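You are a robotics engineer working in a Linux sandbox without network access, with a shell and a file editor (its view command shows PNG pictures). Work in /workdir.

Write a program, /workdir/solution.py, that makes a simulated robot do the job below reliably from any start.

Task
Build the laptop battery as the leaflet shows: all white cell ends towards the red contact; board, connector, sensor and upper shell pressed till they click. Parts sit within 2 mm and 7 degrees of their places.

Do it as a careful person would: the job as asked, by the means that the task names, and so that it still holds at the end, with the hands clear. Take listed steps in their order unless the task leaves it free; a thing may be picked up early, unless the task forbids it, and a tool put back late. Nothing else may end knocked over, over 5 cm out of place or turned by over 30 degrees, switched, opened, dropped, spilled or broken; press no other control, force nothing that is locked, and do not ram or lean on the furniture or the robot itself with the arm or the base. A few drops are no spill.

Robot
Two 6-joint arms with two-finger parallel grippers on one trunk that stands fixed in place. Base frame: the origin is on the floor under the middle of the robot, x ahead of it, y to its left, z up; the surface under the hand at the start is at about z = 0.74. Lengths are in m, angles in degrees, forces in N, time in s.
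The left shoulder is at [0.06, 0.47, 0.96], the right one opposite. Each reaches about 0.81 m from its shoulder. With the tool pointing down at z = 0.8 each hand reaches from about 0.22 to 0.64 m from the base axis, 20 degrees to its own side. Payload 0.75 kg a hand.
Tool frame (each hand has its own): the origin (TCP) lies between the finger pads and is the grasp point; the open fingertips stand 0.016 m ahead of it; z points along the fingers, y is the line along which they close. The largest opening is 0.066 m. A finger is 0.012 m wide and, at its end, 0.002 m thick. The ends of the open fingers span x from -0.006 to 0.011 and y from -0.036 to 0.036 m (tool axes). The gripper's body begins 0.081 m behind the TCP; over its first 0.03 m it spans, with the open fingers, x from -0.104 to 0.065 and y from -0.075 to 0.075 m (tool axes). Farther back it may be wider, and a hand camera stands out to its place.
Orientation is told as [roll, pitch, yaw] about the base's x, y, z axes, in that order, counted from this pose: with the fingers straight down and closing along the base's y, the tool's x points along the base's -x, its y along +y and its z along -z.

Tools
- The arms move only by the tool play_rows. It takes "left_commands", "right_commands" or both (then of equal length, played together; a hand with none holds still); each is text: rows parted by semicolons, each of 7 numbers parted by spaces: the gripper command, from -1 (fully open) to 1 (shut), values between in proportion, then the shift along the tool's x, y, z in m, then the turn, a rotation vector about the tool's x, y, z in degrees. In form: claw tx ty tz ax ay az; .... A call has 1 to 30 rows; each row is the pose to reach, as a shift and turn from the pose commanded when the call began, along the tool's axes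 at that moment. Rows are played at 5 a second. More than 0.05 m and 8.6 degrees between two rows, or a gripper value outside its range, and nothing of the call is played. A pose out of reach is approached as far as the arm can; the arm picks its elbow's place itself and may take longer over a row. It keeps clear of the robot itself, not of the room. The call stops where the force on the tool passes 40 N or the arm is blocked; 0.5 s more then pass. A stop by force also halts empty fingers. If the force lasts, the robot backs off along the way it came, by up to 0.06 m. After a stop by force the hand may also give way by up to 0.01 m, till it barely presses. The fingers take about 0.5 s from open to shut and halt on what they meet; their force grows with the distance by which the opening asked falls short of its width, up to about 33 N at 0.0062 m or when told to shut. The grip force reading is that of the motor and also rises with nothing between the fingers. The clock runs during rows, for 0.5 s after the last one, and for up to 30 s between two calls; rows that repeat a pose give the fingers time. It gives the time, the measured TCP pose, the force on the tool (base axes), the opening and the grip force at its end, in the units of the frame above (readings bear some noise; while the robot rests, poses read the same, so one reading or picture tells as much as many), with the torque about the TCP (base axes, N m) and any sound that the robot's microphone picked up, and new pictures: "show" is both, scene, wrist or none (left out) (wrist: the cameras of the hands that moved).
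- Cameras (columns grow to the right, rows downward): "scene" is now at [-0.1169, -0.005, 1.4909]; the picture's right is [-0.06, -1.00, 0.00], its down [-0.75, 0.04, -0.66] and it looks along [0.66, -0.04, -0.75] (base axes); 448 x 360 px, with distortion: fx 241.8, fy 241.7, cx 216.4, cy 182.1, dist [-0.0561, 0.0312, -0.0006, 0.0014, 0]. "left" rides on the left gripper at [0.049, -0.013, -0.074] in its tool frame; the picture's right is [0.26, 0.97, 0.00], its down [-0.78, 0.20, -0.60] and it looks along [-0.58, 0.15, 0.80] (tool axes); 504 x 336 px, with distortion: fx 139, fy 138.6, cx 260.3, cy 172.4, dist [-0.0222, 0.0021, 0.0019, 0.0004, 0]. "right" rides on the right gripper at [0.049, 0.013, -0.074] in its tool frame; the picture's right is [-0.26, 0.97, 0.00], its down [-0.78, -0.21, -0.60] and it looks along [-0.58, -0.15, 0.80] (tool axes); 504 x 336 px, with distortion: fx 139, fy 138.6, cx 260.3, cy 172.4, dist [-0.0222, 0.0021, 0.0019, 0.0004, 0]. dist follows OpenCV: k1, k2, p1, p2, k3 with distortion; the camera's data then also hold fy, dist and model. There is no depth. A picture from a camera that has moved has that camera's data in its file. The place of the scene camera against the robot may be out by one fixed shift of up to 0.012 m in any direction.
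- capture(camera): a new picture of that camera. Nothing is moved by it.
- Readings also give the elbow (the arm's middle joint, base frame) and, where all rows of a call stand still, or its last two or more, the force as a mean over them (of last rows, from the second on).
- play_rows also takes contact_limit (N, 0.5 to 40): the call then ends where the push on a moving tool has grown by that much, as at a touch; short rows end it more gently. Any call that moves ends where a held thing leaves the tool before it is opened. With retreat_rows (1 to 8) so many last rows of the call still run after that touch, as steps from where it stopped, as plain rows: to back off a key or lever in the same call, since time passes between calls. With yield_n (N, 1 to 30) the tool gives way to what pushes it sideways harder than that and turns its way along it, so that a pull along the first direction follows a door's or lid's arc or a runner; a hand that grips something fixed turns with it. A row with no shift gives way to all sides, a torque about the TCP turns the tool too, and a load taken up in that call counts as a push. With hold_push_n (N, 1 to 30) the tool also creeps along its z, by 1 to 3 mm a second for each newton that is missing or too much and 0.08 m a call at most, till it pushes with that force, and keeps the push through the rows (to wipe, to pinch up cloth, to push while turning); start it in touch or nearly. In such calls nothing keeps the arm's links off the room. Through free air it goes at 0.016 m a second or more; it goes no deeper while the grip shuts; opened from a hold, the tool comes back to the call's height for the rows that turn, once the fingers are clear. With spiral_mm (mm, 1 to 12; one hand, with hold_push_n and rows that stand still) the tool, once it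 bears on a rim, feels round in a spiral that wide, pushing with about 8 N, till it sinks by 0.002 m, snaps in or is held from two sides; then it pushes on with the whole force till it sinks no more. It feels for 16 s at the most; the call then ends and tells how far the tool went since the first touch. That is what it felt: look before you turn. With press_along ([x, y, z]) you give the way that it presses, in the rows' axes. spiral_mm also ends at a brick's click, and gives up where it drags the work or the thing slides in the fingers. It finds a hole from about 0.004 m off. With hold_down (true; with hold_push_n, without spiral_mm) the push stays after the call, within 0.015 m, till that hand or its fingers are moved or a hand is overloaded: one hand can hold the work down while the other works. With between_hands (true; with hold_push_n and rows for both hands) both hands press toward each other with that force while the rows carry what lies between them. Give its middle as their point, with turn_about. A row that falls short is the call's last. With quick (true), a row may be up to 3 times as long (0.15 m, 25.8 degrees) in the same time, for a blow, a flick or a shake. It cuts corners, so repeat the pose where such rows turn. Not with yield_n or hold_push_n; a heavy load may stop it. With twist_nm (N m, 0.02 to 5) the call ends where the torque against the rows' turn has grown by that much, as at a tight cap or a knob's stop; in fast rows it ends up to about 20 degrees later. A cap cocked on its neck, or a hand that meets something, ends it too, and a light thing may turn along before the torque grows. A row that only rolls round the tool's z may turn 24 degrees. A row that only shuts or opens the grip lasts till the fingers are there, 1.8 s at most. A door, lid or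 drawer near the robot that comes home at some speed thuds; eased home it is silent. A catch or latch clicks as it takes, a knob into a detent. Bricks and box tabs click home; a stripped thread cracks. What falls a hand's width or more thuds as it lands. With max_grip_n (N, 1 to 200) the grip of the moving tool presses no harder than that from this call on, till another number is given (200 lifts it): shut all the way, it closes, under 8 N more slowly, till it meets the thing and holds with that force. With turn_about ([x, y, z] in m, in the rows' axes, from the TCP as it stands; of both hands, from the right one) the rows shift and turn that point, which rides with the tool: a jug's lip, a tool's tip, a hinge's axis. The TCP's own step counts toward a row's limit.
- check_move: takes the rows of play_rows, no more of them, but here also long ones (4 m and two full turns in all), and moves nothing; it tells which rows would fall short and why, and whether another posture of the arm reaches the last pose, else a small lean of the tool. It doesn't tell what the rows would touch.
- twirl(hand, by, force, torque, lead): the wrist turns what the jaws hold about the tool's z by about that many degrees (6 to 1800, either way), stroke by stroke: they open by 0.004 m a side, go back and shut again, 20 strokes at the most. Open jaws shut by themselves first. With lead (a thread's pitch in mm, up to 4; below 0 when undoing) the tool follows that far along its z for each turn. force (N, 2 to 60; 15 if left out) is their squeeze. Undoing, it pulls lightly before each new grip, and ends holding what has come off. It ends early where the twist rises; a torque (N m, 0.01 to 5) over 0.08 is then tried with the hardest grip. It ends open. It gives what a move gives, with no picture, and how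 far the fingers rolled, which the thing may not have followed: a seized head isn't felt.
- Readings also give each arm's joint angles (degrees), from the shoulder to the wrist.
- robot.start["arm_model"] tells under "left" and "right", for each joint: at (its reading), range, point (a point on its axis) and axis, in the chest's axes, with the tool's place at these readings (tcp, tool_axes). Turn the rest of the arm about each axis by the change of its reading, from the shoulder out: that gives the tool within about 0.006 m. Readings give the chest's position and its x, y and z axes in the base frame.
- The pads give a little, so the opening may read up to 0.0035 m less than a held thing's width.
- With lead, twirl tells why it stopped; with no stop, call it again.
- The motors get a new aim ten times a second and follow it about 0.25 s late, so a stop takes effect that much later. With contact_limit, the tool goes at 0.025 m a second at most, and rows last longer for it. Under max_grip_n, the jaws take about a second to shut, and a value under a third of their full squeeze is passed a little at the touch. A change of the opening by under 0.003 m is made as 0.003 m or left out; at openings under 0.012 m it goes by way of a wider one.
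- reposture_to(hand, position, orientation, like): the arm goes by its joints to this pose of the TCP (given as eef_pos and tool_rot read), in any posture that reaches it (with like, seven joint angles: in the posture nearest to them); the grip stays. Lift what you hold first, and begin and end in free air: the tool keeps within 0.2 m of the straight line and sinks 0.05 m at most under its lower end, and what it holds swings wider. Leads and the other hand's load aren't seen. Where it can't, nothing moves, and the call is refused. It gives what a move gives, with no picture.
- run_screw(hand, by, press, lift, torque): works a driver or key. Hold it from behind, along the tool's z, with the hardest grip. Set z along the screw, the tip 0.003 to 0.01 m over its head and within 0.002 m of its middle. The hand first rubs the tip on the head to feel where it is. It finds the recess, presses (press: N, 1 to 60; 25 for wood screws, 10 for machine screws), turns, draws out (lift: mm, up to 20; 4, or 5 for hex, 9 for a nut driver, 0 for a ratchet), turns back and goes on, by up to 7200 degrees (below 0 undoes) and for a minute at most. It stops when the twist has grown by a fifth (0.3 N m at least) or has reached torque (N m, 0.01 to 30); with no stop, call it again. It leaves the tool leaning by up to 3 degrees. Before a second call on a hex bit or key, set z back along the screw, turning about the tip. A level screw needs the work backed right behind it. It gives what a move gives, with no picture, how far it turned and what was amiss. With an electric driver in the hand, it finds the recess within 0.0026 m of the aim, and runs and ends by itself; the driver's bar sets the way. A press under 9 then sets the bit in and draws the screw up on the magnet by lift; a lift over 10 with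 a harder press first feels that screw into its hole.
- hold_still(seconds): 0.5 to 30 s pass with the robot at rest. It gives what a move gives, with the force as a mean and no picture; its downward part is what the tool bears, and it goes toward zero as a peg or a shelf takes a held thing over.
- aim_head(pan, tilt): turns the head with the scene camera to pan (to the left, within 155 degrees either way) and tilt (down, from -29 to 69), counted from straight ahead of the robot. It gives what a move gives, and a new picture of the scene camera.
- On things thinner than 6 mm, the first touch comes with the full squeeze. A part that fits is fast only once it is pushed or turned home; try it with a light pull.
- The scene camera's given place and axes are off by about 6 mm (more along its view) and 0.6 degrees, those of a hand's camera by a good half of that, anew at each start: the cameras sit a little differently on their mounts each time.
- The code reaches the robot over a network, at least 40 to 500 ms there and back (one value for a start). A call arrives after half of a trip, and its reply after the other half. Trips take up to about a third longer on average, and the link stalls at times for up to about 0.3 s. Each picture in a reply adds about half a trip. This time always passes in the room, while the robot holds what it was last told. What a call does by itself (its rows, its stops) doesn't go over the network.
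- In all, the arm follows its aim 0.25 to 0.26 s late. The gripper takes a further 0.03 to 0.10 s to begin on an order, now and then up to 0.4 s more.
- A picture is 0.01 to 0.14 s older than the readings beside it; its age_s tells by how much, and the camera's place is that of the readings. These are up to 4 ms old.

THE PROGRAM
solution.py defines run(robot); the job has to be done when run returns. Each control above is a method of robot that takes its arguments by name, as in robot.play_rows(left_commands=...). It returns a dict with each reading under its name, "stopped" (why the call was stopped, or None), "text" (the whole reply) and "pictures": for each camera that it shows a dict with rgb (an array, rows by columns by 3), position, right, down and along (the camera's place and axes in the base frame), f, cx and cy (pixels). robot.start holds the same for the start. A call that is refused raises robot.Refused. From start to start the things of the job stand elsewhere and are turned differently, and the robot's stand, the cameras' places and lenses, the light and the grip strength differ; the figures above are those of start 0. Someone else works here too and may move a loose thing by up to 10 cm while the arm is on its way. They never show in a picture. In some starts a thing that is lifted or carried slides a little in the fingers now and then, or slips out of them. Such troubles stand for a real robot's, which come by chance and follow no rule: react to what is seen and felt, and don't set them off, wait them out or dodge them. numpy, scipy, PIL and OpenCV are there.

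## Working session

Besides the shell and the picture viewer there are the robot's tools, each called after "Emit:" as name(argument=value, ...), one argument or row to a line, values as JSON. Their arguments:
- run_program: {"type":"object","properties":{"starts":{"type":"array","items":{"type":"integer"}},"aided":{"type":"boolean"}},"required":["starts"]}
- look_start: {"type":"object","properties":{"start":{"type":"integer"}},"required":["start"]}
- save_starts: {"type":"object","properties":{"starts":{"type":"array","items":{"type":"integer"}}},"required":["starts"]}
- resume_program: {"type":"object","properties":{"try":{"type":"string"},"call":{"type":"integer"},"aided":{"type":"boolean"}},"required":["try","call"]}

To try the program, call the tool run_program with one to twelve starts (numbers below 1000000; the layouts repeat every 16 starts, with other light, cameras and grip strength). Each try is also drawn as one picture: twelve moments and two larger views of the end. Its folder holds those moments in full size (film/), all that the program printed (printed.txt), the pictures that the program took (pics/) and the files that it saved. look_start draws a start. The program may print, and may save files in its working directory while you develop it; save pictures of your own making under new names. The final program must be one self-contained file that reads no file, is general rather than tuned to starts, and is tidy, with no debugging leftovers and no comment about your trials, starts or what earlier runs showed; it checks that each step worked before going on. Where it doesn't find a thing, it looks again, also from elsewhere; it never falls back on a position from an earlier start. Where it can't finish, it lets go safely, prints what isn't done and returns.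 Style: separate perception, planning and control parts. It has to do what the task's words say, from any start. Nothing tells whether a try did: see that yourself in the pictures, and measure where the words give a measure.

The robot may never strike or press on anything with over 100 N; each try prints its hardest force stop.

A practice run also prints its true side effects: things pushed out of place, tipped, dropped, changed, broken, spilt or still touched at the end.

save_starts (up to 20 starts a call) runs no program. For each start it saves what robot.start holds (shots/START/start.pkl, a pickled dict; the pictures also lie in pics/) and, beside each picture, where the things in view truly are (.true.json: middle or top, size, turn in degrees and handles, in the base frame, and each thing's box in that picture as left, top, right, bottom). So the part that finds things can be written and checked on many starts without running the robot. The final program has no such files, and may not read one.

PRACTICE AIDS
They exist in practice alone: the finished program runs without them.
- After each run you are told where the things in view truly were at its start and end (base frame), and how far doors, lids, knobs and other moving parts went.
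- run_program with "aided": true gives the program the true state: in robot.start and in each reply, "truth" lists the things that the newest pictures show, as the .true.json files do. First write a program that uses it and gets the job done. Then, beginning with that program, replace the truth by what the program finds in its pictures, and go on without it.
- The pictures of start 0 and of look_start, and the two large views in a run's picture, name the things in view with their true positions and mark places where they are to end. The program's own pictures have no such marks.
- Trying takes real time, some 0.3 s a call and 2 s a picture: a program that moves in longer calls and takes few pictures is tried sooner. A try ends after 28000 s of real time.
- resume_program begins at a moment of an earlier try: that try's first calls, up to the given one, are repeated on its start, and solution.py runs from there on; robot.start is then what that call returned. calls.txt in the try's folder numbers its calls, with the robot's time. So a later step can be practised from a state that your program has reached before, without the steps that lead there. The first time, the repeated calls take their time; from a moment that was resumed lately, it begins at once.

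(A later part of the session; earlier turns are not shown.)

```bash
cd /workdir && cat src/b_models.py src/d_find.py
```

```text
# ======================================================================================
# What the things look like. Every part has its origin in its middle and, when it is in
# place, the axes of the base frame. Tones are told against a table of TABLE_TONE.
# ======================================================================================

TABLE_TONE = np.array([130.0, 130.0, 130.0])
GREY, DARK, BLACK, METAL = (122, 121, 121), (58, 58, 58), (45, 44, 43), (200, 196, 190)
RED, WHITE, LABEL, PINK = (190, 72, 68), (222, 217, 206), (230, 230, 225), (185, 125, 140)
YELLOW, BLUE, ORANGE, GREEN = (205, 177, 55), (75, 115, 192), (225, 132, 65), (68, 156, 91)


def finger_shape(side):
    """One finger of a shut gripper in the tool frame; its inner face is toed in."""
    def inner(x, z):
        return x, side * (0.1 + 0.102 * (16 - z)), z

    def outer(x, z):
        return x, side * (1.5 + 0.44 * (16 - max(z, -38))), z

    face = [(7.8, 16), (-2.1, 16), (-24.6, -45), (18.1, -38)]
    loop = [(19 + 6.8 * np.cos(a), -51.5 + 6.8 * np.sin(a)) for a in np.radians([-90, -60, -30, 0, 25, 50])]
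    shape = Shape().box((-19, 17.3), (side * 6.8, side * 24.5), (-85, -57), BLACK, False)
    for corners in (face + [(-25.6, -57), (18.1, -57)], loop + [face[3], (0, -57)]):
        shape.hull([f(*corner) for corner in corners for f in (inner, outer)], BLACK)
    return shape.lines([(inner(*face[0]), inner(*face[1])), (inner(*face[1]), inner(*face[2])),
                        (inner(*face[0]), inner(*face[3])), (outer(*face[0]), outer(*face[3])),
                        (inner(*face[0]), outer(*face[0])), (inner(1, -0.8), inner(-17.6, -53.7)),
                        (inner(1, -0.8), inner(9, -42))])


OPEN = 66.0
DOWN = np.diag([-1.0, 1, -1, 1])
TIP = shift(3, 0, 16)
FINGERS = {side: finger_shape(side) for side in (-1, 1)}


def fingers(tool, gap):
    return [(shape, tool @ shift(0, side * gap / 2, 0)) for side, shape in FINGERS.items()]


def grey(tone):
    return tone, tone, tone


def shell_shape():
    """The lower shell; its origin is on the table under its middle."""
    shape = Shape().box((-28, 15.75), (-112, 112), (0, 2.05), grey(108), False)
    shape.box((15.75, 28), (-112, 112), (0, 2.05), grey(52), False)
    shape.box((28, 34), (-112, 112), (-1, 0), grey(75), False)
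    for k in (-1, 1):
        shape.box((k * 26.65, k * 28), (-112, 112), (0, 9), grey(105), False)
        shape.box((-28, 28), (k * 110.65, k * 112), (0, 9), grey(105), False)
        shape.box((k * 25, k * 26.65), (-110.65, 110.65), (0, 11.1), grey(112), False)
        shape.box((-26.65, 26.65), (k * 109.1, k * 110.65), (0, 11.1), grey(112), False)
        shape.box((-25, 15.75), (k * 107.55, k * 109.1), (2.05, 8.25), DARK if k > 0 else RED)
    for x, y, z in (28, 112, (0, 9)), (26.65, 110.65, (9, 11.1)), (25, 109.1, (2.05, 11.1)):
        shape.lines(Shape().box((-x, x), (-y, y), z, GREY).edges)
    shape.box((15.75, 18), (-109.1, 109.1), (2.05, 11), GREY)
    for y in (-102.2, -99.45), (-82.75, -79.95), (-75.15, -72.4), (-37.7, -34), (-2.1, 0.6), (101.45, 104.2):
        shape.box((18, 25), y, (2.05, 9.7), grey(110))
    for y in (-70, 0, 70):
        shape.box((-6.1, -3.1), (y - 32.65, y + 32.65), (2.05, 10.5), grey(135))
        for k, x in itertools.product((-1, 1), ((-25, -23.2), (13.95, 15.75))):
            shape.box(x, (y + k * 32.65, y + k * 31.1), (2.05, 4), grey(70))
    return shape


def nest_shape():
    shape = Shape().box((34.15, 39.55), (-113, 113), (0, 4.25), METAL)
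    for k in (-1, 1):
        for x in (-34.15, 34.15), (34.15, 39.55):
            shape.box(x, (k * 113, k * 128), (0, 4.25), METAL)
        for x in (-34.15, -28.87), (28.87, 34.15):
            shape.box(x, (k * 96.3, k * 113), (0, 4.25), METAL)
    return shape


SHELL, NEST = shell_shape(), nest_shape()
SHELL_SOLID = Shape().box((-28, 28), (-112, 112), (0, 11.1), GREY).box((-34, 39.5), (-128, 128), (0, 4.25), GREY)
TRUNK = Shape().box((-100, 145), (-600, 600), (600, 920), BLACK)
FLOOR, RIM, REST_HEIGHT = 2.05, 11.1, 6.0


UPRIGHT, FACE_UP, FACE_DOWN = np.eye(4), turn(Y, 90), turn(Y, -90)


def turned(rest, step=180, axis=Z):
    return [turn(axis, angle) @ rest for angle in range(0, 360, step)]


class Mark(collections.namedtuple("Mark", "colour height width length rests middle", defaults=[(0, 0, 0)])):
    """A patch of colour over the table, the ways in which a part may lie along it, and where it is on the part."""


class Kind:
    """A kind of part.
    places: where it goes in the lower shell (x, y, turn).
    marks: how it shows from afar as it is laid out, and how else after a fall.
    alike: turns that change nothing. twins: turns that change only its looks.
    mouth, tilt: how high over its seat it meets its neighbours, and how steeply it is led in.
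    plain: how plainly it shows against the lower shell, and so how far a picture of it there is trusted."""

    def __init__(self, name, shape, half, places, marks, alike=(UPRIGHT,), twins=(),
                 mouth=7.65, tilt=10.0, clicks=True, base=FLOOR, plain=0.8):
        self.name, self.shape, self.half = name, shape, np.array(half, float)
        self.places = [shift(x, y, base + half[2]) @ turn(Z, angle) for x, y, angle in places]
        self.marks, self.alike, self.twins = marks, np.array(alike), np.array([UPRIGHT, *twins])
        self.mouth, self.tilt, self.clicks, self.plain = mouth, tilt, clicks, plain
        self.cloud = self.half * np.array(list(itertools.product((-1, 1), np.linspace(-1, 1, 3 + int(half[1] / 8)), (-1, 1))))
        self.solid = Shape().hull(np.concatenate(shape.corners).clip(-self.half, self.half), GREY)


def contact(name, colour, places, glare=0.0, plain=0.4):
    """Bright things look a little larger than they are, by their glare."""
    shape = Shape().box(*np.outer(np.add((2, 20, 9), glare), (-1, 1)), colour)
    for k in (-1, 1):
        shape.patch((2 + glare) * k, (-16, 16), (-4.5, 4.5), grey(150))
    marks = Mark(colour, 22, 6, 40, [UPRIGHT]), Mark(colour, 6, 18, 40, [FACE_UP])
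    return Kind(name, shape, (2, 20, 9), [(-4.6, y, 90) for y in places], marks, alike=turned(UPRIGHT),
                mouth=RIM - FLOOR, clicks=False, plain=plain)


CHIPS = -32.0, 0.0, 32.0


def board_shape():
    shape = Shape().box((-1, 1), (-50, 50), (-4.4, 9), YELLOW).box((-3.1, 3.1), (-50, 50), (-9, -4.4), grey(68))
    for k, y in itertools.product((-1, 1), CHIPS):
        shape.box((k, 2.55 * k), (y - 6.9, y + 6.9), (-2.2, 6), grey(78))
    return shape


PIN_PITCH = 4.1


def connector_shape():
    shape = Shape().box((-3, 3), (-17, 17), (-12, 12), BLUE)
    for y in PIN_PITCH * np.arange(-3, 4):
        shape.box((-2, 2), (y - 0.8, y + 0.8), (12, 12.02), (200, 180, 130), False)
    return shape


def sensor_shape():
    return Shape().box((-3.3, 3.3), (-8.3, 8.3), (-9.3, 9.3), ORANGE).patch(-3.3, (-5.2, 5.2), (-2.7, 5.9), (190, 185, 180))


def cell_shape():
    return Rod(9, (-32.5, -23.7, 32.5), (WHITE, GREEN)).disc(0, 0.39, grey(160)).disc(-1, 0.84, grey(160))


def lid_shape():
    shape = Shape().box((-28, 28), (-112, 112), (-7.5, 7.5), grey(114))
    return shape.patch((-20.05, 14.15), (-25.4, 95.15), 7.5, LABEL).patch((17.8, 25.3), (-72.4, -37.7), 7.5, BLACK)


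MINUS = contact("minus contact", grey(50), [105], plain=0.2)
BRIDGE = contact("bridge contact", WHITE, [35, -35], 0.13)
PLUS = contact("plus contact", RED, [-105])
BOARD = Kind("control board", board_shape(), (3.1, 50, 9), [(21.5, 51.0, 0)],
             [Mark(YELLOW, 7, 14, 100, turned(FACE_UP), (0, 0, 2))], twins=[turn(X, 180)], tilt=4.0)
CONNECTOR = Kind("connector", connector_shape(), (3, 17, 12), [(21.5, -55.05, 0)],
                 [Mark(BLUE, 7, 24, 34, [FACE_UP]), Mark(BLUE, 20, 8, 34, [UPRIGHT])], twins=[turn(X, 180)])
SENSOR = Kind("heat sensor", sensor_shape(), (3, 8, 9), [(21.5, -91.1, 0)],
              [Mark(ORANGE, 7, 18, 18, turned(FACE_UP, 90)), Mark(ORANGE, 7, 18, 18, turned(FACE_DOWN, 90)[:2] + [UPRIGHT])],
              twins=[turn(X, a) for a in (90, 180, 270)], tilt=17.0)
CELL = Kind("battery cell", cell_shape(), (9, 32.5, 9),
            [(x, y, 0) for x in (6.35, -15.55) for y in (70, 0, -70)], [Mark(GREEN, 11, 18, 56, turned(UPRIGHT), (0, 4.4, 0))],
            alike=turned(UPRIGHT, 10, Y), twins=[shift(0, 8.8, 0) @ turn(Z, 180)], mouth=18.0, tilt=8.0, clicks=False)
LID = Kind("upper battery shell", lid_shape(), (28, 112, 7.5), [(0, 0, 0)],
           [Mark(LABEL, 15, 34, 120, turned(UPRIGHT), (-3, 35, 7.5))], twins=[turn(Z, 180)], mouth=17.0, tilt=0.7, base=9.0)
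CONTACTS = MINUS, BRIDGE, PLUS
KINDS = *CONTACTS, BOARD, CONNECTOR, SENSOR, CELL, LID
# ======================================================================================
# Perception: what is known of the things on the table
# ======================================================================================

class Part:
    """One part: loose, held by an arm, or seated in the lower shell."""

    def __init__(self, kind, T):
        self.kind, self.lying = kind, T
        self.holder = self.in_hand = self.width = None
        self.place, self.clicked, self.confirmed, self.shaky = None, False, False, False
        self.tries = self.regrasps = 0
        self.twins, self.evidence = kind.twins, np.zeros(len(kind.twins))

    @property
    def pose(self):
        return self.holder.tool @ self.in_hand if self.holder else self.lying

    def at_rest(self):
        """Its pose, no deeper in the table than a hand may be out; contacts and the upper shell never lie askew."""
        kind, T = self.kind, self.lying
        if kind in (*CONTACTS, LID):
            up = T[:3, np.abs(T[2, :3]).argmax()]
            T = about(shift(T[:3, 3]), to_vector(swing(up * np.sign(up[2]), Z))) @ T
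        low = T[2, 3] - (kind.half[0] if kind is CELL else kind.half[np.abs(T[2, :3]).argmax()])
        return shift(max(TABLE_Z - 1.3 - low, 0) * Z) @ T

    def toppled(self):
        """How it would lie after falling to either side, if it stands on a narrow side."""
        T, half = self.at_rest(), self.kind.half
        if self.kind in (CELL, LID) or abs(T[2, 0]) > 0.5:
            return []
        height, across = np.abs(T[2, :3]) @ half, unit(T[:3, 0] * (1, 1, 0))
        foot = shift(T[:3, 3] - height * Z)
        return [about(foot @ shift(k * half[0] * across), np.r_[0, 0, 0, 90 * k * np.cross(Z, across)]) @ T for k in (-1, 1)]

    def reframe(self, spin):
        """Give the part other axes, as one of its symmetries allows."""
        self.lying = self.lying @ spin
        if self.holder:
            self.in_hand = self.in_hand @ spin

    def grasped(self, arm, width):
        """The shutting fingers bring the part in line with themselves."""
        T = inv(arm.tool) @ self.lying
        axes = T[:3, :3]
        if self.kind is CELL:
            across = unit(Y - axes[:, 1] * axes[1, 1])
        else:
            across = axes[:, np.abs(axes[1]).argmax()]
        T = about(shift(T[:3, 3]), to_vector(swing(across * np.sign(across[1]), Y))) @ T
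        T[1, 3] = 0
        self.holder, self.in_hand, self.width, self.confirmed, self.tries = arm, T, width, True, 0

    def released(self):
        self.lying, self.holder, self.shaky = self.pose, None, True

    @property
    def dropped(self):
        return self.holder.gap < (0.5 if self.kind is BOARD else 0.45 * self.width)


class Sighting(collections.namedtuple("Sighting", "pose share agreement twins evidence")):
    """A fitted pose, how well tones and edges bear it out, and which other ways round the part may be."""

    @property
    def seen(self):
        return self.share > 0.15 or self.share > -0.3 and self.agreement > 0.15

    @property
    def score(self):
        return self.share + 2 * self.agreement


def calibrate_camera(arm, views):
    """Find how the camera truly sits on the hand, from the fingers in its pictures."""
    def sight(view):
        return view, lambda x: fingers(view.pose @ inv(arm.mount @ from_vector(x)), view.gap), ()

    fit = Fit([sight(view) for view in views], [3, 3, 9, 0.35, 0.35, 0.35]).search().search((1.6, 0.8), 300).refine()
    trace_fit("mount " + arm.side, fit)  #dev
    arm.mount = arm.mount @ from_vector(fit.x)


class Bench:
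    """The lower shell in its nest, which all positions are told against, the parts and the rest."""

    def __init__(self):
        self.shell, self.play, self.clutter = None, np.zeros(3), None
        self.parts, self.decoys, self.last_seen = [], [], {}

    def seat(self, place):
        return self.shell @ place

    def seat_part(self, part, place):
        part.place, part.lying = place, self.seat(place)

    def nest(self, play):
        return self.shell @ from_vector([play[0], play[1], 0, 0, 0, play[2]])

    def in_shell(self, part):
        return (np.abs(apply(inv(self.shell), part.pose[:3, 3])[:2]) < (36, 125)).all()

    def solids(self, but=None):
        """What stands in the way of a hand; the shell is told in full for a part that lies in it."""
        fine = but and not but.holder and self.in_shell(but)
        shell = [(SHELL, self.shell), (NEST, self.shell)] if fine else [(SHELL_SOLID, self.shell)]
        return shell + [(TRUNK, UPRIGHT)] + [(part.kind.solid, part.lying) for part in self.parts
                                             if part is not but and not part.holder]

    def around(self, view, but=None):
        """The bodies that may hide something in a hand's picture, or lie behind it."""
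        return view.hand + [(part.kind.shape, part.pose) for part in self.parts if part is not but]

    def liking(self, kind, laid_out, points, on_rest):
        """How likely a part is at some points: near the shell, near where it was, and contacts on their rest."""
        def beyond(spot, radius):
            return (np.linalg.norm((points - spot)[..., :2], axis=-1) - radius).clip(0) / 200

        lost = [beyond(spot, 120).clip(max=0.3) for spot in self.last_seen.get(kind, [])]
        return 0.4 * on_rest * (laid_out and kind in CONTACTS) - beyond(self.shell[:3, 3], 370) - (np.min(lost, 0) if lost else 0)

    def take_stock(self, views, kinds, laid_out):
        """Find the parts that are missing in the list; things that were mistaken for one count less."""
        listed = [(part.kind.shape, part.pose) for part in self.parts]
        survey = Survey(views, listed + [(SHELL_SOLID, self.shell)]) if laid_out else Survey(
            views, listed, [(SHELL, self.shell), (NEST, self.nest(self.play))])
        for kind in kinds:
            missing, liking = len(kind.places) - len(self.of_kind(kind)), functools.partial(self.liking, kind, laid_out)
            found = [(score - 0.2 * sum(k is kind and distance(T, D)[0] < 15 for k, D in self.decoys), T)
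                     for mark in kind.marks[:1 if laid_out else 2] if missing
                     for score, T in survey.find(kind, mark, missing + 5, liking)]
            found.sort(key=lambda one: -one[0])
            note("found", kind.name, [(round(s, 2), *T[:3, 3].round()) for s, T in found[:missing + 4]])  #dev
            for score, T in found:
                others = self.of_kind(kind)
                if score > 0.1 and len(others) < len(kind.places) and all(distance(T, one.pose)[0] > 14 for one in others):
                    self.parts.append(Part(kind, T))
                    self.parts[-1].confirmed, self.parts[-1].shaky = laid_out, not laid_out
        self.clutter = self.clutter or survey.clutter(self.solids())

    def of_kind(self, kind):
        return [part for part in self.parts if part.kind is kind]

    def register(self, view, wide=False):
        """Correct an arm's calibration by the shell and its nest in one of its pictures."""
        arm = view.arm
        tool, doubt = arm.place(view).tool, arm.calibration.doubt()

        def place(x):
            back = about(tool, -doubt @ x[:6])
            return [(SHELL, back @ self.shell), (NEST, back @ self.nest(self.play + x[6:]))]

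        fit = Fit([(view, place, self.around(view))], [1] * 6 + [0.3, 0.3, 0.1], reach=330.0 if wide else 240.0)
        if wide:
            fit.search((6.0, 3.0, 1.6), 4000)
        fit.search((1.6, 0.8), 300).refine()
        trace_fit("shell " + arm.side, fit)  #dev
        if fit.agreement < 0.2 or fit.length < 300:
            return False
        found = np.linalg.solve(doubt, to_vector(inv(from_vector(-doubt @ fit.x[:6]))))
        floor = np.linalg.inv(doubt) * 0.05
        covariance = np.linalg.inv(np.eye(6) + np.linalg.inv(4 * fit.covariance[:6, :6] + floor @ floor.T))
        arm.calibration.learn(found, covariance)
        self.play = (self.play + fit.x[6:]).clip(-1.5, 1.5)
        arm.place(view)
        return True

    def follow(self, part, views, spread, bodies, tag):
        """Fit bodies(x, twin), of which the first is the part, and weigh which way round it is."""
        def fitted(twin, x=None):
            sights = [(view, lambda x: bodies(x, twin), self.around(view, part) + [(SHELL, self.shell)])
                      for view in views]
            fit = Fit(sights, spread, x)
            (fit.search(swarm=600) if x is None else fit).refine()
            body, *beside = bodies(fit.x, twin)
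            evidence, share = likeness(views[-1], body, beside + sights[-1][2], 0.7) or (0.0, 0.0)
            if part.kind is CONNECTOR:
                evidence = pins_seen(views[-1], body[1], beside + sights[-1][2])
            elif part.kind is CELL:
                evidence = 600 * fit.agreement + 120 * share
            return fit, body[1], evidence, share

        fits = [fitted(UPRIGHT)]
        fits += [fitted(twin, None if part.kind is CELL else fits[0][0].x) for twin in part.twins[1:]]
        evidence = part.evidence + [evidence for _, _, evidence, _ in fits]
        order = np.argsort(-evidence, kind="stable")
        order = order[evidence[order] > evidence.max() - 150]
        fit, T, _, share = fits[order[0]]
        trace_fit("%s %s" % (tag, part.kind.name), fit, "share %.2f" % share, evidence - evidence.max())  #dev
        found = Sighting(T, share, fit.agreement, inv(part.twins[order[0]]) @ part.twins[order], evidence[order])
        trace_case(self, part, views, spread, bodies, tag, T, found.seen)  #dev
        return found

    def locate(self, part, views, spread):
        """Fit a part that lies free to pictures of it, and tell whether it is there. It may have fallen over."""
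        if part.kind in (*CONTACTS, LID) and not self.in_shell(part):
            spread = np.minimum(spread, (20, 20, 2.5, 1, 1, 20))

        def fitted(start, spread):
            return self.follow(part, views, spread, lambda x, twin: [
                (part.kind.shape, about(shift(start[:3, 3]), x) @ start @ twin)], "lying")

        found = fitted(part.at_rest(), spread)
        for start in part.toppled() if part.shaky and not self.in_shell(part) else ():
            fallen = fitted(start, (6, 6, 2.5, 1, 1, 10))
            if fallen.share > 0.3 and fallen.agreement > found.agreement and fallen.score > found.score + 0.1:
                found = fallen
        if found.seen:
            part.lying, part.twins, part.evidence, part.shaky = found.pose, found.twins, found.evidence, False
            part.lying = part.lying if self.in_shell(part) else part.at_rest()
        return found.seen

    def locate_held(self, part, view, spread):
        """Fit the way in which a part sits in the fingers; the spread is told at their tips."""
        def bodies(x, twin):
            return [(part.kind.shape, view.tool @ about(TIP, x) @ part.in_hand @ twin)]

        found = self.follow(part, [view], spread, bodies, "held")
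        part.in_hand, part.twins, part.evidence = inv(view.tool) @ found.pose, found.twins, found.evidence

    def locate_offered(self, part, views, spread):
        """Where the taking arm, by its own calibration, sees a part that the other hand holds."""
        start = part.lying

        def bodies(x, twin):
            T = about(shift(start[:3, 3]), x[:6]) @ start
            return [(part.kind.shape, T @ twin)] + fingers(T @ inv(about(TIP, x[6:]) @ part.in_hand), part.holder.gap + 1)

        found = self.follow(part, views, np.r_[spread, 0.7, 0.3, 0.7, 2, 2, 1], bodies, "offered")
        part.lying, part.twins, part.evidence = found.pose, found.twins, found.evidence
        part.in_hand = part.in_hand @ min(part.kind.twins, key=lambda twin: distance(start @ twin, part.lying)[1])

    def lose(self, part):
        """Strike a part from the list: it is not where or what it was thought to be."""
        if part.holder or part.confirmed:
            self.last_seen.setdefault(part.kind, []).insert(0, part.pose[:3, 3])
        self.decoys += [] if part.holder else [(part.kind, part.lying)]
        self.parts.remove(part)
        part.holder = None

    def offset(self, part, place):
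        """How far the ends of a part are from where they belong: aside, along and up."""
        seat = self.seat(place)
        ends = np.outer((-1, 1), part.kind.half[1] * Y)
        offsets = [apply(inv(seat) @ part.pose @ spin, ends) - ends for spin in part.kind.alike[:2]]
        return min(offsets, key=np.linalg.norm)
```

```bash
cd /workdir && cat src/f_plan.py
```

```text
# ======================================================================================
# Planning: grasps, room for the hand, and ways through the air
# ======================================================================================

FINGER_POINTS = np.array([(x, y, z) for z in (16, 13, 10, 6, 1, -6, -16, -32, -55)
                          for x in np.linspace(max(-2.1 - 0.37 * (16 - z), -25.6), 7.8 + 0.22 * (16 - z), 3)
                          for y in (0.1 + 0.102 * (16 - z), 1.5 + 0.44 * (16 - max(z, -38)))])
BODY = Shape().box((-104, 68), (-75, 75), (-125, -79), BLACK).box((-45, 45), (-45, 45), (-240, -111), BLACK)
BODY_POINTS = np.array([(x, y, -79) for x in np.linspace(-104, 68, 8) for y in np.linspace(-75, 75, 7)]
                       + [(x, y, -125) for x in (-104, -18, 68) for y in (-75, 0, 75)]
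                       + [(x, y, z) for x in (-45, 45) for y in (-45, 45) for z in (-170, -240)])


def finger_cloud(openings):
    """The points of both fingers, for each opening."""
    one = FINGER_POINTS + np.multiply.outer(np.asarray(openings, float) / 2, Y)[..., None, :]
    return np.concatenate([one, one * [1, -1, 1]], -2)


def hand_cloud(opening):
    return np.r_[finger_cloud(opening), BODY_POINTS]


def clearance(points, solids):
    """The least distance of each set of points from (shape, pose) solids, up to 30 mm."""
    flat = points.reshape(-1, 3)
    least = np.full(len(flat), 30.0)
    for shape, T in solids:
        corners = apply(T, np.concatenate(shape.corners))
        near = np.flatnonzero(flat[:, 2] < corners[:, 2].max() + 30)
        near = near[((flat[near] > corners.min(0) - 30) & (flat[near] < corners.max(0) + 30)).all(1)]
        if len(near):
            least[near] = np.minimum(least[near], shape.clearance(apply(inv(T), flat[near])))
    return least.reshape(points.shape[:-1]).min(-1)


def pointing(tip, yaw=0.0, lean=0.0, towards=0.0):
    """The tool pose with the fingertips at a place, pointing down and, by lean, towards a heading."""
    return shift(tip) @ turn(Z, towards) @ turn(Y, -lean) @ turn(Z, yaw - towards) @ DOWN @ inv(TIP)


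def drawn_back(tool, way):
    return tool @ shift(0, 0, -way)


def spread_for(width):
    """The opening with which fingers come to a part of that width."""
    return np.minimum(np.where(width < 10, width + 12, width + 9.5), OPEN)


def loosened(kind, width):
    """The opening with which fingers leave a part."""
    return np.minimum(width + (4 if kind is CELL else 9), OPEN)


def hands_apart(tool, width, tools, widths):
    """How much room a hand leaves each of some others on one part, while either is open."""
    room = np.full(len(tools), np.inf)
    for opening, openings in (width, spread_for(widths)), (spread_for(width), widths):
        theirs, mine = inv(tool) @ tools, inv(tools) @ tool
        bodies = np.minimum(BODY.clearance(apply(theirs, BODY_POINTS)), BODY.clearance(apply(mine, BODY_POINTS)))
        room = np.minimum(room, bodies.min(1) / 3 - 3)
        for points, gap in ((apply(theirs, finger_cloud(openings)), opening),
                            (apply(mine, finger_cloud(opening)), openings[:, None])):
            room = np.minimum(room, BODY.clearance(points).min(1) - 6)
            points[..., 1] = np.abs(points[..., 1]) - gap / 2
            room = np.minimum(room, FINGERS[1].clearance(points).min(1))
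    return room


class Grasp(collections.namedtuple("Grasp", "arm tool width in_air", defaults=[False])):
    """An arm's hold on a part: the tool's pose in the part's frame, the width in the fingers,
    and whether the part is taken from the other hand or from the table."""


class Grasps:
    """All ways to hold a kind of part, with a cost for being off the middle or aslant."""

    def __init__(self, kind):
        half, found = kind.half, []
        for close, entry, side in itertools.product(range(3), range(3), (-1, 1)):
            if close == entry or half[close] > 29 or (kind in (CELL, LID) and (close, entry, side) != (0, 2, 1)):
                continue
            along = 3 - close - entry
            last = half[along] - 5
            offsets = np.linspace(-last, last, 2 * int(last / 12) + 3)
            if kind is BOARD and close == 0:
                offsets = CHIPS if entry == 2 else ()
            across, normal = np.eye(3)[close], side * np.eye(3)[entry]
            for lean, offset, flip in itertools.product(range(-40, 41, 10), offsets, (-1, 1)):
                corner = 5 * abs(np.sin(np.radians(lean)))
                depth = min({CELL: 12.0, LID: 9.0}.get(kind, 7.0), 2 * half[entry] - corner)
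                ahead = apply(turn(across, lean), -normal)
                tip = normal * (half[entry] - depth) + offset * np.eye(3)[along]
                axes = np.c_[np.cross(flip * across, ahead), flip * across, ahead]
                cost = (lean / (35 if half[entry] > 4 else 25)) ** 2 + 2 * (offset / (half[along] + 15)) ** 2
                found.append((pose(axes, tip) @ inv(TIP), 2 * half[close], cost))
        self.tools, self.widths, self.costs = map(np.array, zip(*found))
        self.spun = kind.alike[:, None] @ self.tools
        self.sides = kind.alike if kind is CELL else [UPRIGHT, FACE_UP, FACE_DOWN, *(turn(X, a) for a in (90, 180, 270))]

    def side_for(self, tool):
        """How a part comes to lie when it is set down by a hand that holds it so."""
        return min(self.sides, key=lambda side: (side @ tool)[2, 2])

    def passing(self, tool, width):
        """For each grasp: the cost of taking the part over with it from a hand that holds it so,
        and the tool pose for that."""
        spun = self.spun[::1 + len(self.spun) // 20]
        apart = np.degrees(np.arccos((spun[..., :3, 2] @ tool[:3, 2]).clip(-1, 1)))
        able = (apart > 65) & (apart < 135) & (np.linalg.norm((spun @ TIP - tool @ TIP)[..., :3, 3], axis=-1) > 5)
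        room = np.zeros(able.shape)
        room[able] = hands_apart(tool, width, spun[able], np.broadcast_to(self.widths, able.shape)[able])
        room /= np.where(np.abs(spun[..., :3, 1] @ tool[:3, 1]) > 0.8, 4, 1)
        cost = np.where(room > 1, 2 / room.clip(1, 6) + ((apart - 95) / 50) ** 2, np.inf)
        return cost.min(0), spun[cost.argmin(0), np.arange(len(self.tools))]

    def cost_like(self, tool):
        return self.costs[np.linalg.norm((self.spun - tool)[..., :3, :] / (1, 1, 1, 30), axis=(2, 3)).min(0).argmin()]

    @functools.lru_cache(maxsize=None)
    def passing_from(self, index):
        return self.passing(self.tools[index], self.widths[index])


GRASPS = {kind: Grasps(kind) for kind in KINDS}


class Entry:
    """The way of a part into its seat with one end, the toe, ahead of the other, the heel."""

    State = collections.namedtuple("State", "toe heel back across")

    def __init__(self, kind, seat, end):
        self.kind, self.seat, self.end = kind, seat, end
        self.toe, self.heel = (shift(0, side * kind.half[1], -kind.half[2]) for side in (end, -end))
        self.rise = 2 * kind.half[1] * np.sin(np.radians(kind.tilt))
        self.ahead, self.aside = end * seat[:3, 1], seat[:3, 0]
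        self.last = 8.0 if kind is CELL else 0.0

    def pose(self, height, tilt=0.0, back=0.0, across=0.0, yaw=0.0):
        """The part with its toe that far over, behind and beside its place, and a share of the tilt."""
        tilted = about(self.toe, [0, 0, 0, -self.end * tilt * self.kind.tilt, 0, 0])
        return self.seat @ shift(across, -self.end * back, height) @ tilted @ turn(Z, yaw)

    def state(self, T):
        toe, heel = ((inv(self.seat @ point) @ T @ point)[:3, 3] for point in (self.toe, self.heel))
        return self.State(toe[2], heel[2], -self.end * toe[1], toe[0])


class Planner:
    """Plans within what the bench knows."""

    REGRASP, FEW = 2.0, 14

    def __init__(self, bench, arms):
        self.bench, self.arms, self.tried = bench, arms, []

    def other(self, arm):
        return self.arms[1] if arm is self.arms[0] else self.arms[0]

    @staticmethod
    def closeness(tools, poses, way):
        """For a stack of tool poses: from 0 for each that is far from some poses to 1 for each that is the same."""
        return sum(np.exp(-np.linalg.norm((tools - T)[..., :3, :] / (0.6, 0.6, 0.6, way), axis=(-2, -1))) for T in poses)

    def stand_cost(self, arm, tools, openings, but=None, spare=1.0):
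        """What it costs to have the tool at a stack of poses; infinite where it cannot be.
        Plans for later keep something to spare, so that a closer look does not upset them."""
        cost, able = np.full(tools.shape[:-2], np.inf), tools[..., 2, 2] < -0.6 - 0.06 * spare
        margin = np.zeros(able.shape)
        margin[able] = np.minimum(arm.calibration.margin(tools[able]),
                                  arm.calibration.margin(drawn_back(tools[able], 35)) + 1)
        able &= margin > 2.5 * spare
        if able.any():
            solids, chosen = self.bench.solids(but), tools[able]
            tips, body = apply(chosen, finger_cloud(np.broadcast_to(openings, able.shape)[able])), apply(chosen, BODY_POINTS)
            beside = clearance(tips, solids)
            over = np.minimum(clearance(body, solids), body[..., 2].min(1) - TABLE_Z)
            depth = self.bench.clutter.depth(body) if self.bench.clutter else 0
            cost[able] = np.where((tips[..., 2].min(1) > TABLE_Z - 5 + 2 * spare) & (beside > spare - 0.8) & (over > 6 * spare),
                                  2 / (1 + beside.clip(0)) ** 2 + 8 / over.clip(3) + 4 / margin[able].clip(2)
                                  + 3 * (1 + chosen[:, 2, 2]) + 0.1 * depth + 10 * self.closeness(chosen, arm.mishaps, 60),
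                                  np.inf)
        return cost

    def pick_costs(self, arm, part, but=None):
        """For each symmetry and grasp. A grasp like one that has been tried in vain costs more, and
        so does one with a finger higher than the other: a cell would roll out under it."""
        grasps = GRASPS[part.kind]
        tools = part.lying @ grasps.spun
        return (self.stand_cost(arm, tools, spread_for(grasps.widths), but or part) + grasps.costs
                + 2 * self.closeness(tools, self.tried, 20) + 50 * np.abs(tools[..., 2, 1]) ** 3)

    def place_costs(self, arm, part, place, tools, widths, spare=1.0):
        """For each end that may lead, each symmetry and each of the tool poses."""
        kind, costs = part.kind, []
        tools = np.where((widths < 2 * kind.half[0] + 1)[:, None, None], kind.alike[:, None] @ tools, np.eye(4))
        entries = [Entry(kind, self.bench.seat(place), end) for end in (1, -1)]
        home = self.stand_cost(arm, entries[0].pose(entries[0].last) @ tools, loosened(kind, widths), part, spare)
        for entry in entries:
            costs.append(np.full(home.shape, np.inf))
            able = np.isfinite(home)
            leading = entry.pose(max(kind.mouth - entry.rise, 0), 1, 1.5) @ tools[able]
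            costs[-1][able] = 0.6 * home[able] + 3 * self.closeness(leading, self.tried, 20) + 0.4 * self.stand_cost(
                arm, leading, np.broadcast_to(widths, able.shape)[able], part, spare)
        return np.array(costs)

    def entry(self, part, place):
        """The cost, the symmetry and the way for putting a part in as it is held; or None."""
        costs = self.place_costs(part.holder, part, place, inv(part.in_hand)[None], np.array([part.width]), 0.0)[..., 0]
        end, spin = np.unravel_index(costs.argmin(), costs.shape)
        if np.isfinite(costs.min()):
            return costs.min(), inv(part.kind.alike[spin]), Entry(part.kind, self.bench.seat(place), (1, -1)[end])

    def holds(self, part, place):
        """The least cost of bringing a part to its place, and the series of grasps for that: it may change
        hands twice, of which the first time by way of the table. If it is held, that grasp is the first."""
        grasps, plans, starts = GRASPS[part.kind], [(np.inf, None)], []
        ends = {arm: self.place_costs(arm, part, place, grasps.tools, grasps.widths).min((0, 1)) + 2 * grasps.costs
                for arm in self.arms}
        if part.holder:
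            held, direct = Grasp(part.holder, inv(part.in_hand), part.width), self.entry(part, place)
            starts.append((0.0, held, UPRIGHT, lambda: grasps.passing(held.tool, held.width)))
            plans += [(direct[0] + 2 * grasps.cost_like(held.tool), [held])] if direct else []
        for arm in () if part.holder else self.arms:
            costs = self.pick_costs(arm, part)
            spins, costs = part.kind.alike[costs.argmin(0)], costs.min(0)
            for k in {*self.cheapest(costs), *self.cheapest(costs + ends[arm])[:1]}:
                grasp = Grasp(arm, spins[k] @ grasps.tools[k], grasps.widths[k])
                starts.append((costs[k], grasp, spins[k], functools.partial(grasps.passing_from, k)))
                plans.append((costs[k] + ends[arm][k], [grasp]))
        best, fee = min(plans, key=lambda plan: plan[0]), self.REGRASP + 0.5 * part.regrasps
        starts.sort(key=lambda start: start[0])
        for cost, *start in starts:
            best = self.by_hand_over(part, ends, best, fee, cost + fee + 5 * (part.kind is LID), *start)
        for cost, grasp, *_ in starts[:4]:
            best = self.by_stopover(part, ends, best, fee, cost + fee + grasps.cost_like(grasp.tool), grasp)
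        return best

    def by_hand_over(self, part, ends, best, fee, start, grasp, spin, passing):
        """The best plan so far, or a better one in which the other hand takes over from that grasp."""
        grasps, giver, taker = GRASPS[part.kind], grasp.arm, self.other(grasp.arm)
        if start + min(ends[taker].min(), fee + ends[giver].min()) >= best[0]:
            return best
        onward, tools = passing()
        options = [(start + (onward + ends[taker])[k], k, None) for k in self.cheapest(onward + ends[taker])[:3]]
        for last in self.cheapest(ends[giver]) if part.kind not in (CELL, LID) else ():
            rest = start + fee + ends[giver][last]
            if rest < best[0]:
                via = onward + grasps.costs + grasps.passing_from(last)[0]
                options += [(rest + via[k], k, last) for k in self.cheapest(via)[:2]]
        for cost, k, last in sorted(options, key=lambda option: option[0]):
            series = [grasp, Grasp(taker, spin @ tools[k], grasps.widths[k], True)]
            series += [] if last is None else [Grasp(giver, spin @ grasps.tools[last], grasps.widths[last], True)]
            if cost < best[0] and all(self.meeting(*pair) is not None for pair in zip(series, series[1:])):
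                return cost, series
        return best

    def by_stopover(self, part, ends, best, fee, start, grasp):
        """The best plan so far, or a better one in which the part is set down from that grasp."""
        grasps, options = GRASPS[part.kind], []
        above = np.where((part.kind is CELL) | ((grasps.side_for(grasp.tool) @ grasps.tools)[:, 2, 2] < -0.7), 0, np.inf)
        for arm in self.arms:
            options += [(ends[arm][k], [Grasp(arm, grasps.tools[k], grasps.widths[k])])
                        for k in self.cheapest(ends[arm] + above)[:2]]
            for last in self.cheapest(np.where(above, ends[arm], np.inf))[:4] if start + fee + 1 < best[0] else ():
                via = fee + ends[arm][last] + grasps.costs + grasps.passing_from(last)[0] + above
                options += [(via[k], [Grasp(self.other(arm), grasps.tools[k], grasps.widths[k]),
                                      Grasp(arm, grasps.tools[last], grasps.widths[last], True)])
                            for k in self.cheapest(via)[:1]]
        for cost, series in sorted(options, key=lambda option: option[0]):
            if start + cost + 1 < best[0] and (len(series) == 1 or self.meeting(*series) is not None):
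                cost += start + self.stopover(part, grasp, series[0])[0]
                best = min(best, (cost, [grasp, *series]), key=lambda plan: plan[0])
        return best

    def cheapest(self, costs):
        order = np.argsort(costs)[:self.FEW]
        return order[np.isfinite(costs[order])].tolist()

    def trial_poses(self):
        chance, poses = np.random.default_rng(0), np.tile(np.eye(4), (20000, 1, 1))
        poses[:, :3, :3] = Rotation.random(len(poses), chance).as_matrix()
        poses[:, :3, 3] = chance.uniform((330, -50, 830), (420, 50, 980), (len(poses), 3))
        return poses

    def meeting(self, giving, taking):
        """A pose in the air for a part, at which both hands can hold it; or None."""
        poses = self.trial_poses
        for grasp in giving, taking:
            ahead = poses[:, :3, :3] @ grasp.tool[:3, 2]
            poses = poses[(ahead[:, 2] < -0.2) & (ahead[:, 1] * grasp.arm.sign < -0.3)]
        cost = 0.008 * poses[:, 2, 3]
        for grasp in giving, taking:
            tools, calibration = poses @ grasp.tool, grasp.arm.calibration
            margin = np.minimum(calibration.margin(tools), calibration.margin(drawn_back(tools, 60)))
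            body = apply(tools, BODY_POINTS[[0, 6, 49, 55, 56, 58, 62, 64]]).min(1)
            able = (margin > 6) & (body[:, 2] > TABLE_Z + 50) & (body[:, 0] > 180)
            cost += np.where(able, 10 / margin.clip(1) + (1 + tools[:, 2, 2]) ** 2 + np.abs(tools[:, 0, 2] - 0.2), np.inf)
        return poses[cost.argmin()] if np.isfinite(cost).any() else None

    def room_for(self, part, poses):
        """How much bare table there is round a part at each of some poses."""
        points = apply(poses, part.kind.cloud)
        return np.minimum(self.bench.clutter.at(self.bench.clutter.room, points).min(1),
                          clearance(points, self.bench.solids(part)))

    def stopover(self, part, giving, taking=None):
        """The cost and the pose of a place on the table where a hand can set a part down, and
        where it can be taken again with a given grasp."""
        kind, chance, side = part.kind, np.random.default_rng(0), GRASPS[part.kind].side_for(giving.tool)
        poses = np.tile(np.eye(4), (8000, 1, 1))
        poses[:, :3, :3] = Chain.spin(2, chance.uniform(-180, 180, len(poses)))
        poses[:, :2, 3] = chance.uniform((270, -300), (640, 300), (len(poses), 2))
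        poses[:, 2, 3] = TABLE_Z + (kind.half[2] if kind is CELL else np.abs(side[2, :3]) @ kind.half)
        holds = [giving._replace(tool=side @ giving.tool)]
        holds += [taking if kind is CELL else taking._replace(tool=side @ taking.tool)] if taking else []
        for arm, tool, *_ in holds:
            poses = poses[arm.calibration.margin(poses @ tool) > 4]
        room = self.room_for(part, poses @ side) if len(poses) else np.zeros(0)
        poses, room = poses[room > 8][:300], room[room > 8][:300]
        cost = 12 / room + sum(self.stand_cost(arm, poses @ tool, spread_for(width), part) for arm, tool, width, _ in holds)
        return (cost.min(), poses[cost.argmin()] @ side) if np.isfinite(cost).any() else (np.inf, None)

    def touch(self, part, points, yaws=range(0, 360, 30)):
        """The cost, the arm and the tool pose for bringing shut fingers to the first of some points on a part,
        and on to the others."""
        tools = np.array([pointing(points[0], yaw, lean, towards) for yaw in yaws
                          for lean, towards in [(0, 0), *itertools.product(range(8, 49, 8), range(-90, 91, 15))]])
        costs = np.array([np.mean([self.stand_cost(arm, shift(point - points[0]) @ tools, 0.0, part, 0.5)
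                                   for point in points], 0) for arm in self.arms])
        arm, k = np.unravel_index(costs.argmin(), costs.shape)
        return costs.min(), self.arms[arm], tools[k]

    def pull(self, part):
        """The arm, the tool pose behind a part, the way to draw it nearer and where it will then lie; or None."""
        T, best = part.lying, (np.inf, None)
        for side in (shift(T[:3, 3]) @ turn(Z, heading(T[:3, 1]) + 90 * quarter) for quarter in range(4)):
            half = np.abs(apply(inv(side) @ T, np.concatenate(part.kind.shape.corners))).max(0)
            levers = np.linspace(8 - half[1], half[1] - 8, 5) if half[1] > 40 else [0.0]
            for lever, gap in itertools.product(levers if side[0, 0] > 0.4 else (), (16, 12, 8)):
                tip = apply(side, (half[0] + gap - 7 * (part.kind is CELL), lever, max(half[2] - 2, 3 - half[2])))
                touch, arm, tool = self.touch(part, [tip, tip - 50 * side[:3, 0]])
                for length in (30, 55, 80) if touch - gap / 4 < best[0] else ():
                    spread = 0.64 * (half[0] ** 2 + half[1] ** 2)
                    share = length / (lever ** 2 + spread)
                    moved = Part(part.kind, about(side, [-share * spread, 0, 0, 0, 0, np.degrees(share * lever)]) @ T)
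                    pick = min(self.pick_costs(other, moved, part).min() for other in self.arms)
                    cost = (touch - gap / 4 + min(pick, 14 - length / 40) + length / 60
                            + 0.3 * max(10 - self.room_for(part, moved.lying[None])[0], 0))
                    if cost < best[0]:
                        best = cost, (arm, tool, -(length + gap / 2) * side[:3, 0], moved.lying)
        return best[1]

    def sights(self, arm, seed):
        """Five poses from which a hand sees much of the lower shell, in postures as unlike as may be."""
        chance, shell = np.random.default_rng(seed), self.bench.shell
        tools = np.array([pointing(shell[:3, 3] + (x, arm.sign * y, z), *angles) for x, y, z, *angles in
                          chance.uniform((-90, 0, 55, -180, 0, -180), (30, 170, 90, 180, 30, 180), (2000, 6))])
        tools = tools[np.isfinite(self.stand_cost(arm, tools, OPEN))]
        seen = apply(inv(tools) @ shell, [(x, y, 10) for x in (-25, 25) for y in np.linspace(-110, 110, 12)])
        seen = ((abs(seen[..., 0] - 57) < 53) & (abs(seen[..., 1]) < 130)).sum(1)
        tools = tools[seen >= np.percentile(seen, 70)]
        q = arm.calibration.posture(tools) * [2, 2, 1, 2, 2, 0.6]
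        chosen = [abs(q[:, 3:] - [0, 140, 0]).sum(1).argmin()]
        for _ in range(4):
            chosen.append(np.linalg.norm(q[:, None] - q[chosen], axis=2).min(1).argmax())
        return tools[sorted(chosen, key=lambda k: q[k, 5])]

    def closer_sights(self, arm, spot):
        """Up to three poses, low and well apart, from which a hand sees the table round a spot."""
        chance, spot, chosen = np.random.default_rng(len(self.bench.decoys)), np.r_[spot[:2], TABLE_Z], []
        tools = np.array([pointing(spot + offset, *angles) for offset, angles in zip(
            chance.uniform((-110, -110, 70), (70, 110, 120), (1000, 3)), chance.uniform((-180, 0, -180), (180, 30, 180), (1000, 3)))])
        aim = apply(inv(tools), spot[None])[:, 0]
        cost = (self.stand_cost(arm, tools, OPEN) + np.hypot(aim[:, 0] - 55, aim[:, 1]) / 20
                + self.bench.clutter.depth(apply(tools, hand_cloud(OPEN))) + abs(arm.calibration.posture(tools)[:, 5]) / 90)
        while len(chosen) < 3 and cost.min() < 9:
            chosen.append(tools[cost.argmin()])
            cost[np.linalg.norm(tools[:, :2, 3] - chosen[-1][:2, 3], axis=1) < 70] = np.inf
        return chosen

    def route(self, arm, goal):
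        """Joint postures from where the arm is to a pose, on the lowest way that clears everything."""
        ends = arm.q, arm.calibration.posture(goal)
        held = [part for part in self.bench.parts if part.holder is arm]
        cloud = np.concatenate([hand_cloud(arm.opening)] + [apply(part.in_hand, part.kind.cloud) for part in held])
        other, best = self.other(arm), None
        for height in (0, 70, 110, 160, 220) if self.bench.clutter else (100,):
            vias = [ends[0], *(self.raised(arm, q, height) for q in ends), ends[1]]
            path = np.concatenate([self.joint_steps(arm, a, b) for a, b in zip(vias, vias[1:]) if a is not b])
            if not self.bench.clutter:
                return path
            points = apply(arm.calibration.tool(np.r_[[ends[0]], path]), cloud)
            room = np.min([clearance(points, self.bench.solids() + other.solids()), points[..., 2].min(1) - TABLE_Z,
                           30 - self.bench.clutter.depth(points)], 0)
            tips = points[:, 0]
            way = [np.linalg.norm(tips - tips[k], axis=1) for k in (0, -1)]
            wanted = np.min([np.full(len(room), 28), room[0] - 3 + 0.2 * way[0], room[-1] - 3 + 0.2 * way[1]], 0)
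            lack = (wanted - room).max()
            if lack <= 0:
                return path
            if best is None or lack < best[0] - 1:
                best = lack, path
        return best[1]

    @staticmethod
    def raised(arm, q, height):
        """The posture with the fingertips at least that high over the table."""
        tool = arm.calibration.tool(q)
        lift = TABLE_Z + height - (tool @ TIP)[2, 3]
        if lift <= 0:
            return q
        inward = unit((arm.chain.shoulder - tool[:3, 3]) * (1, 1, 0))
        tools = np.array([shift(lift * Z + way * inward) @ tool for way in range(0, 100, 5)])
        return arm.calibration.posture(tools[arm.calibration.margin(tools).clip(max=4).argmax()]).clip(Chain.LOW, Chain.HIGH)

    @staticmethod
    def joint_steps(arm, a, b):
        sweep = arm.chain.forward(a + np.linspace(0, 1, 13)[:, None] * (b - a))
        length, angle = np.sum([distance(A, B) for A, B in zip(sweep, sweep[1:])], 0)
        count = int(max(length / 36, angle / 7.5)) + 1
        return a + np.linspace(0, 1, count + 1)[1:, None] * (b - a)
```

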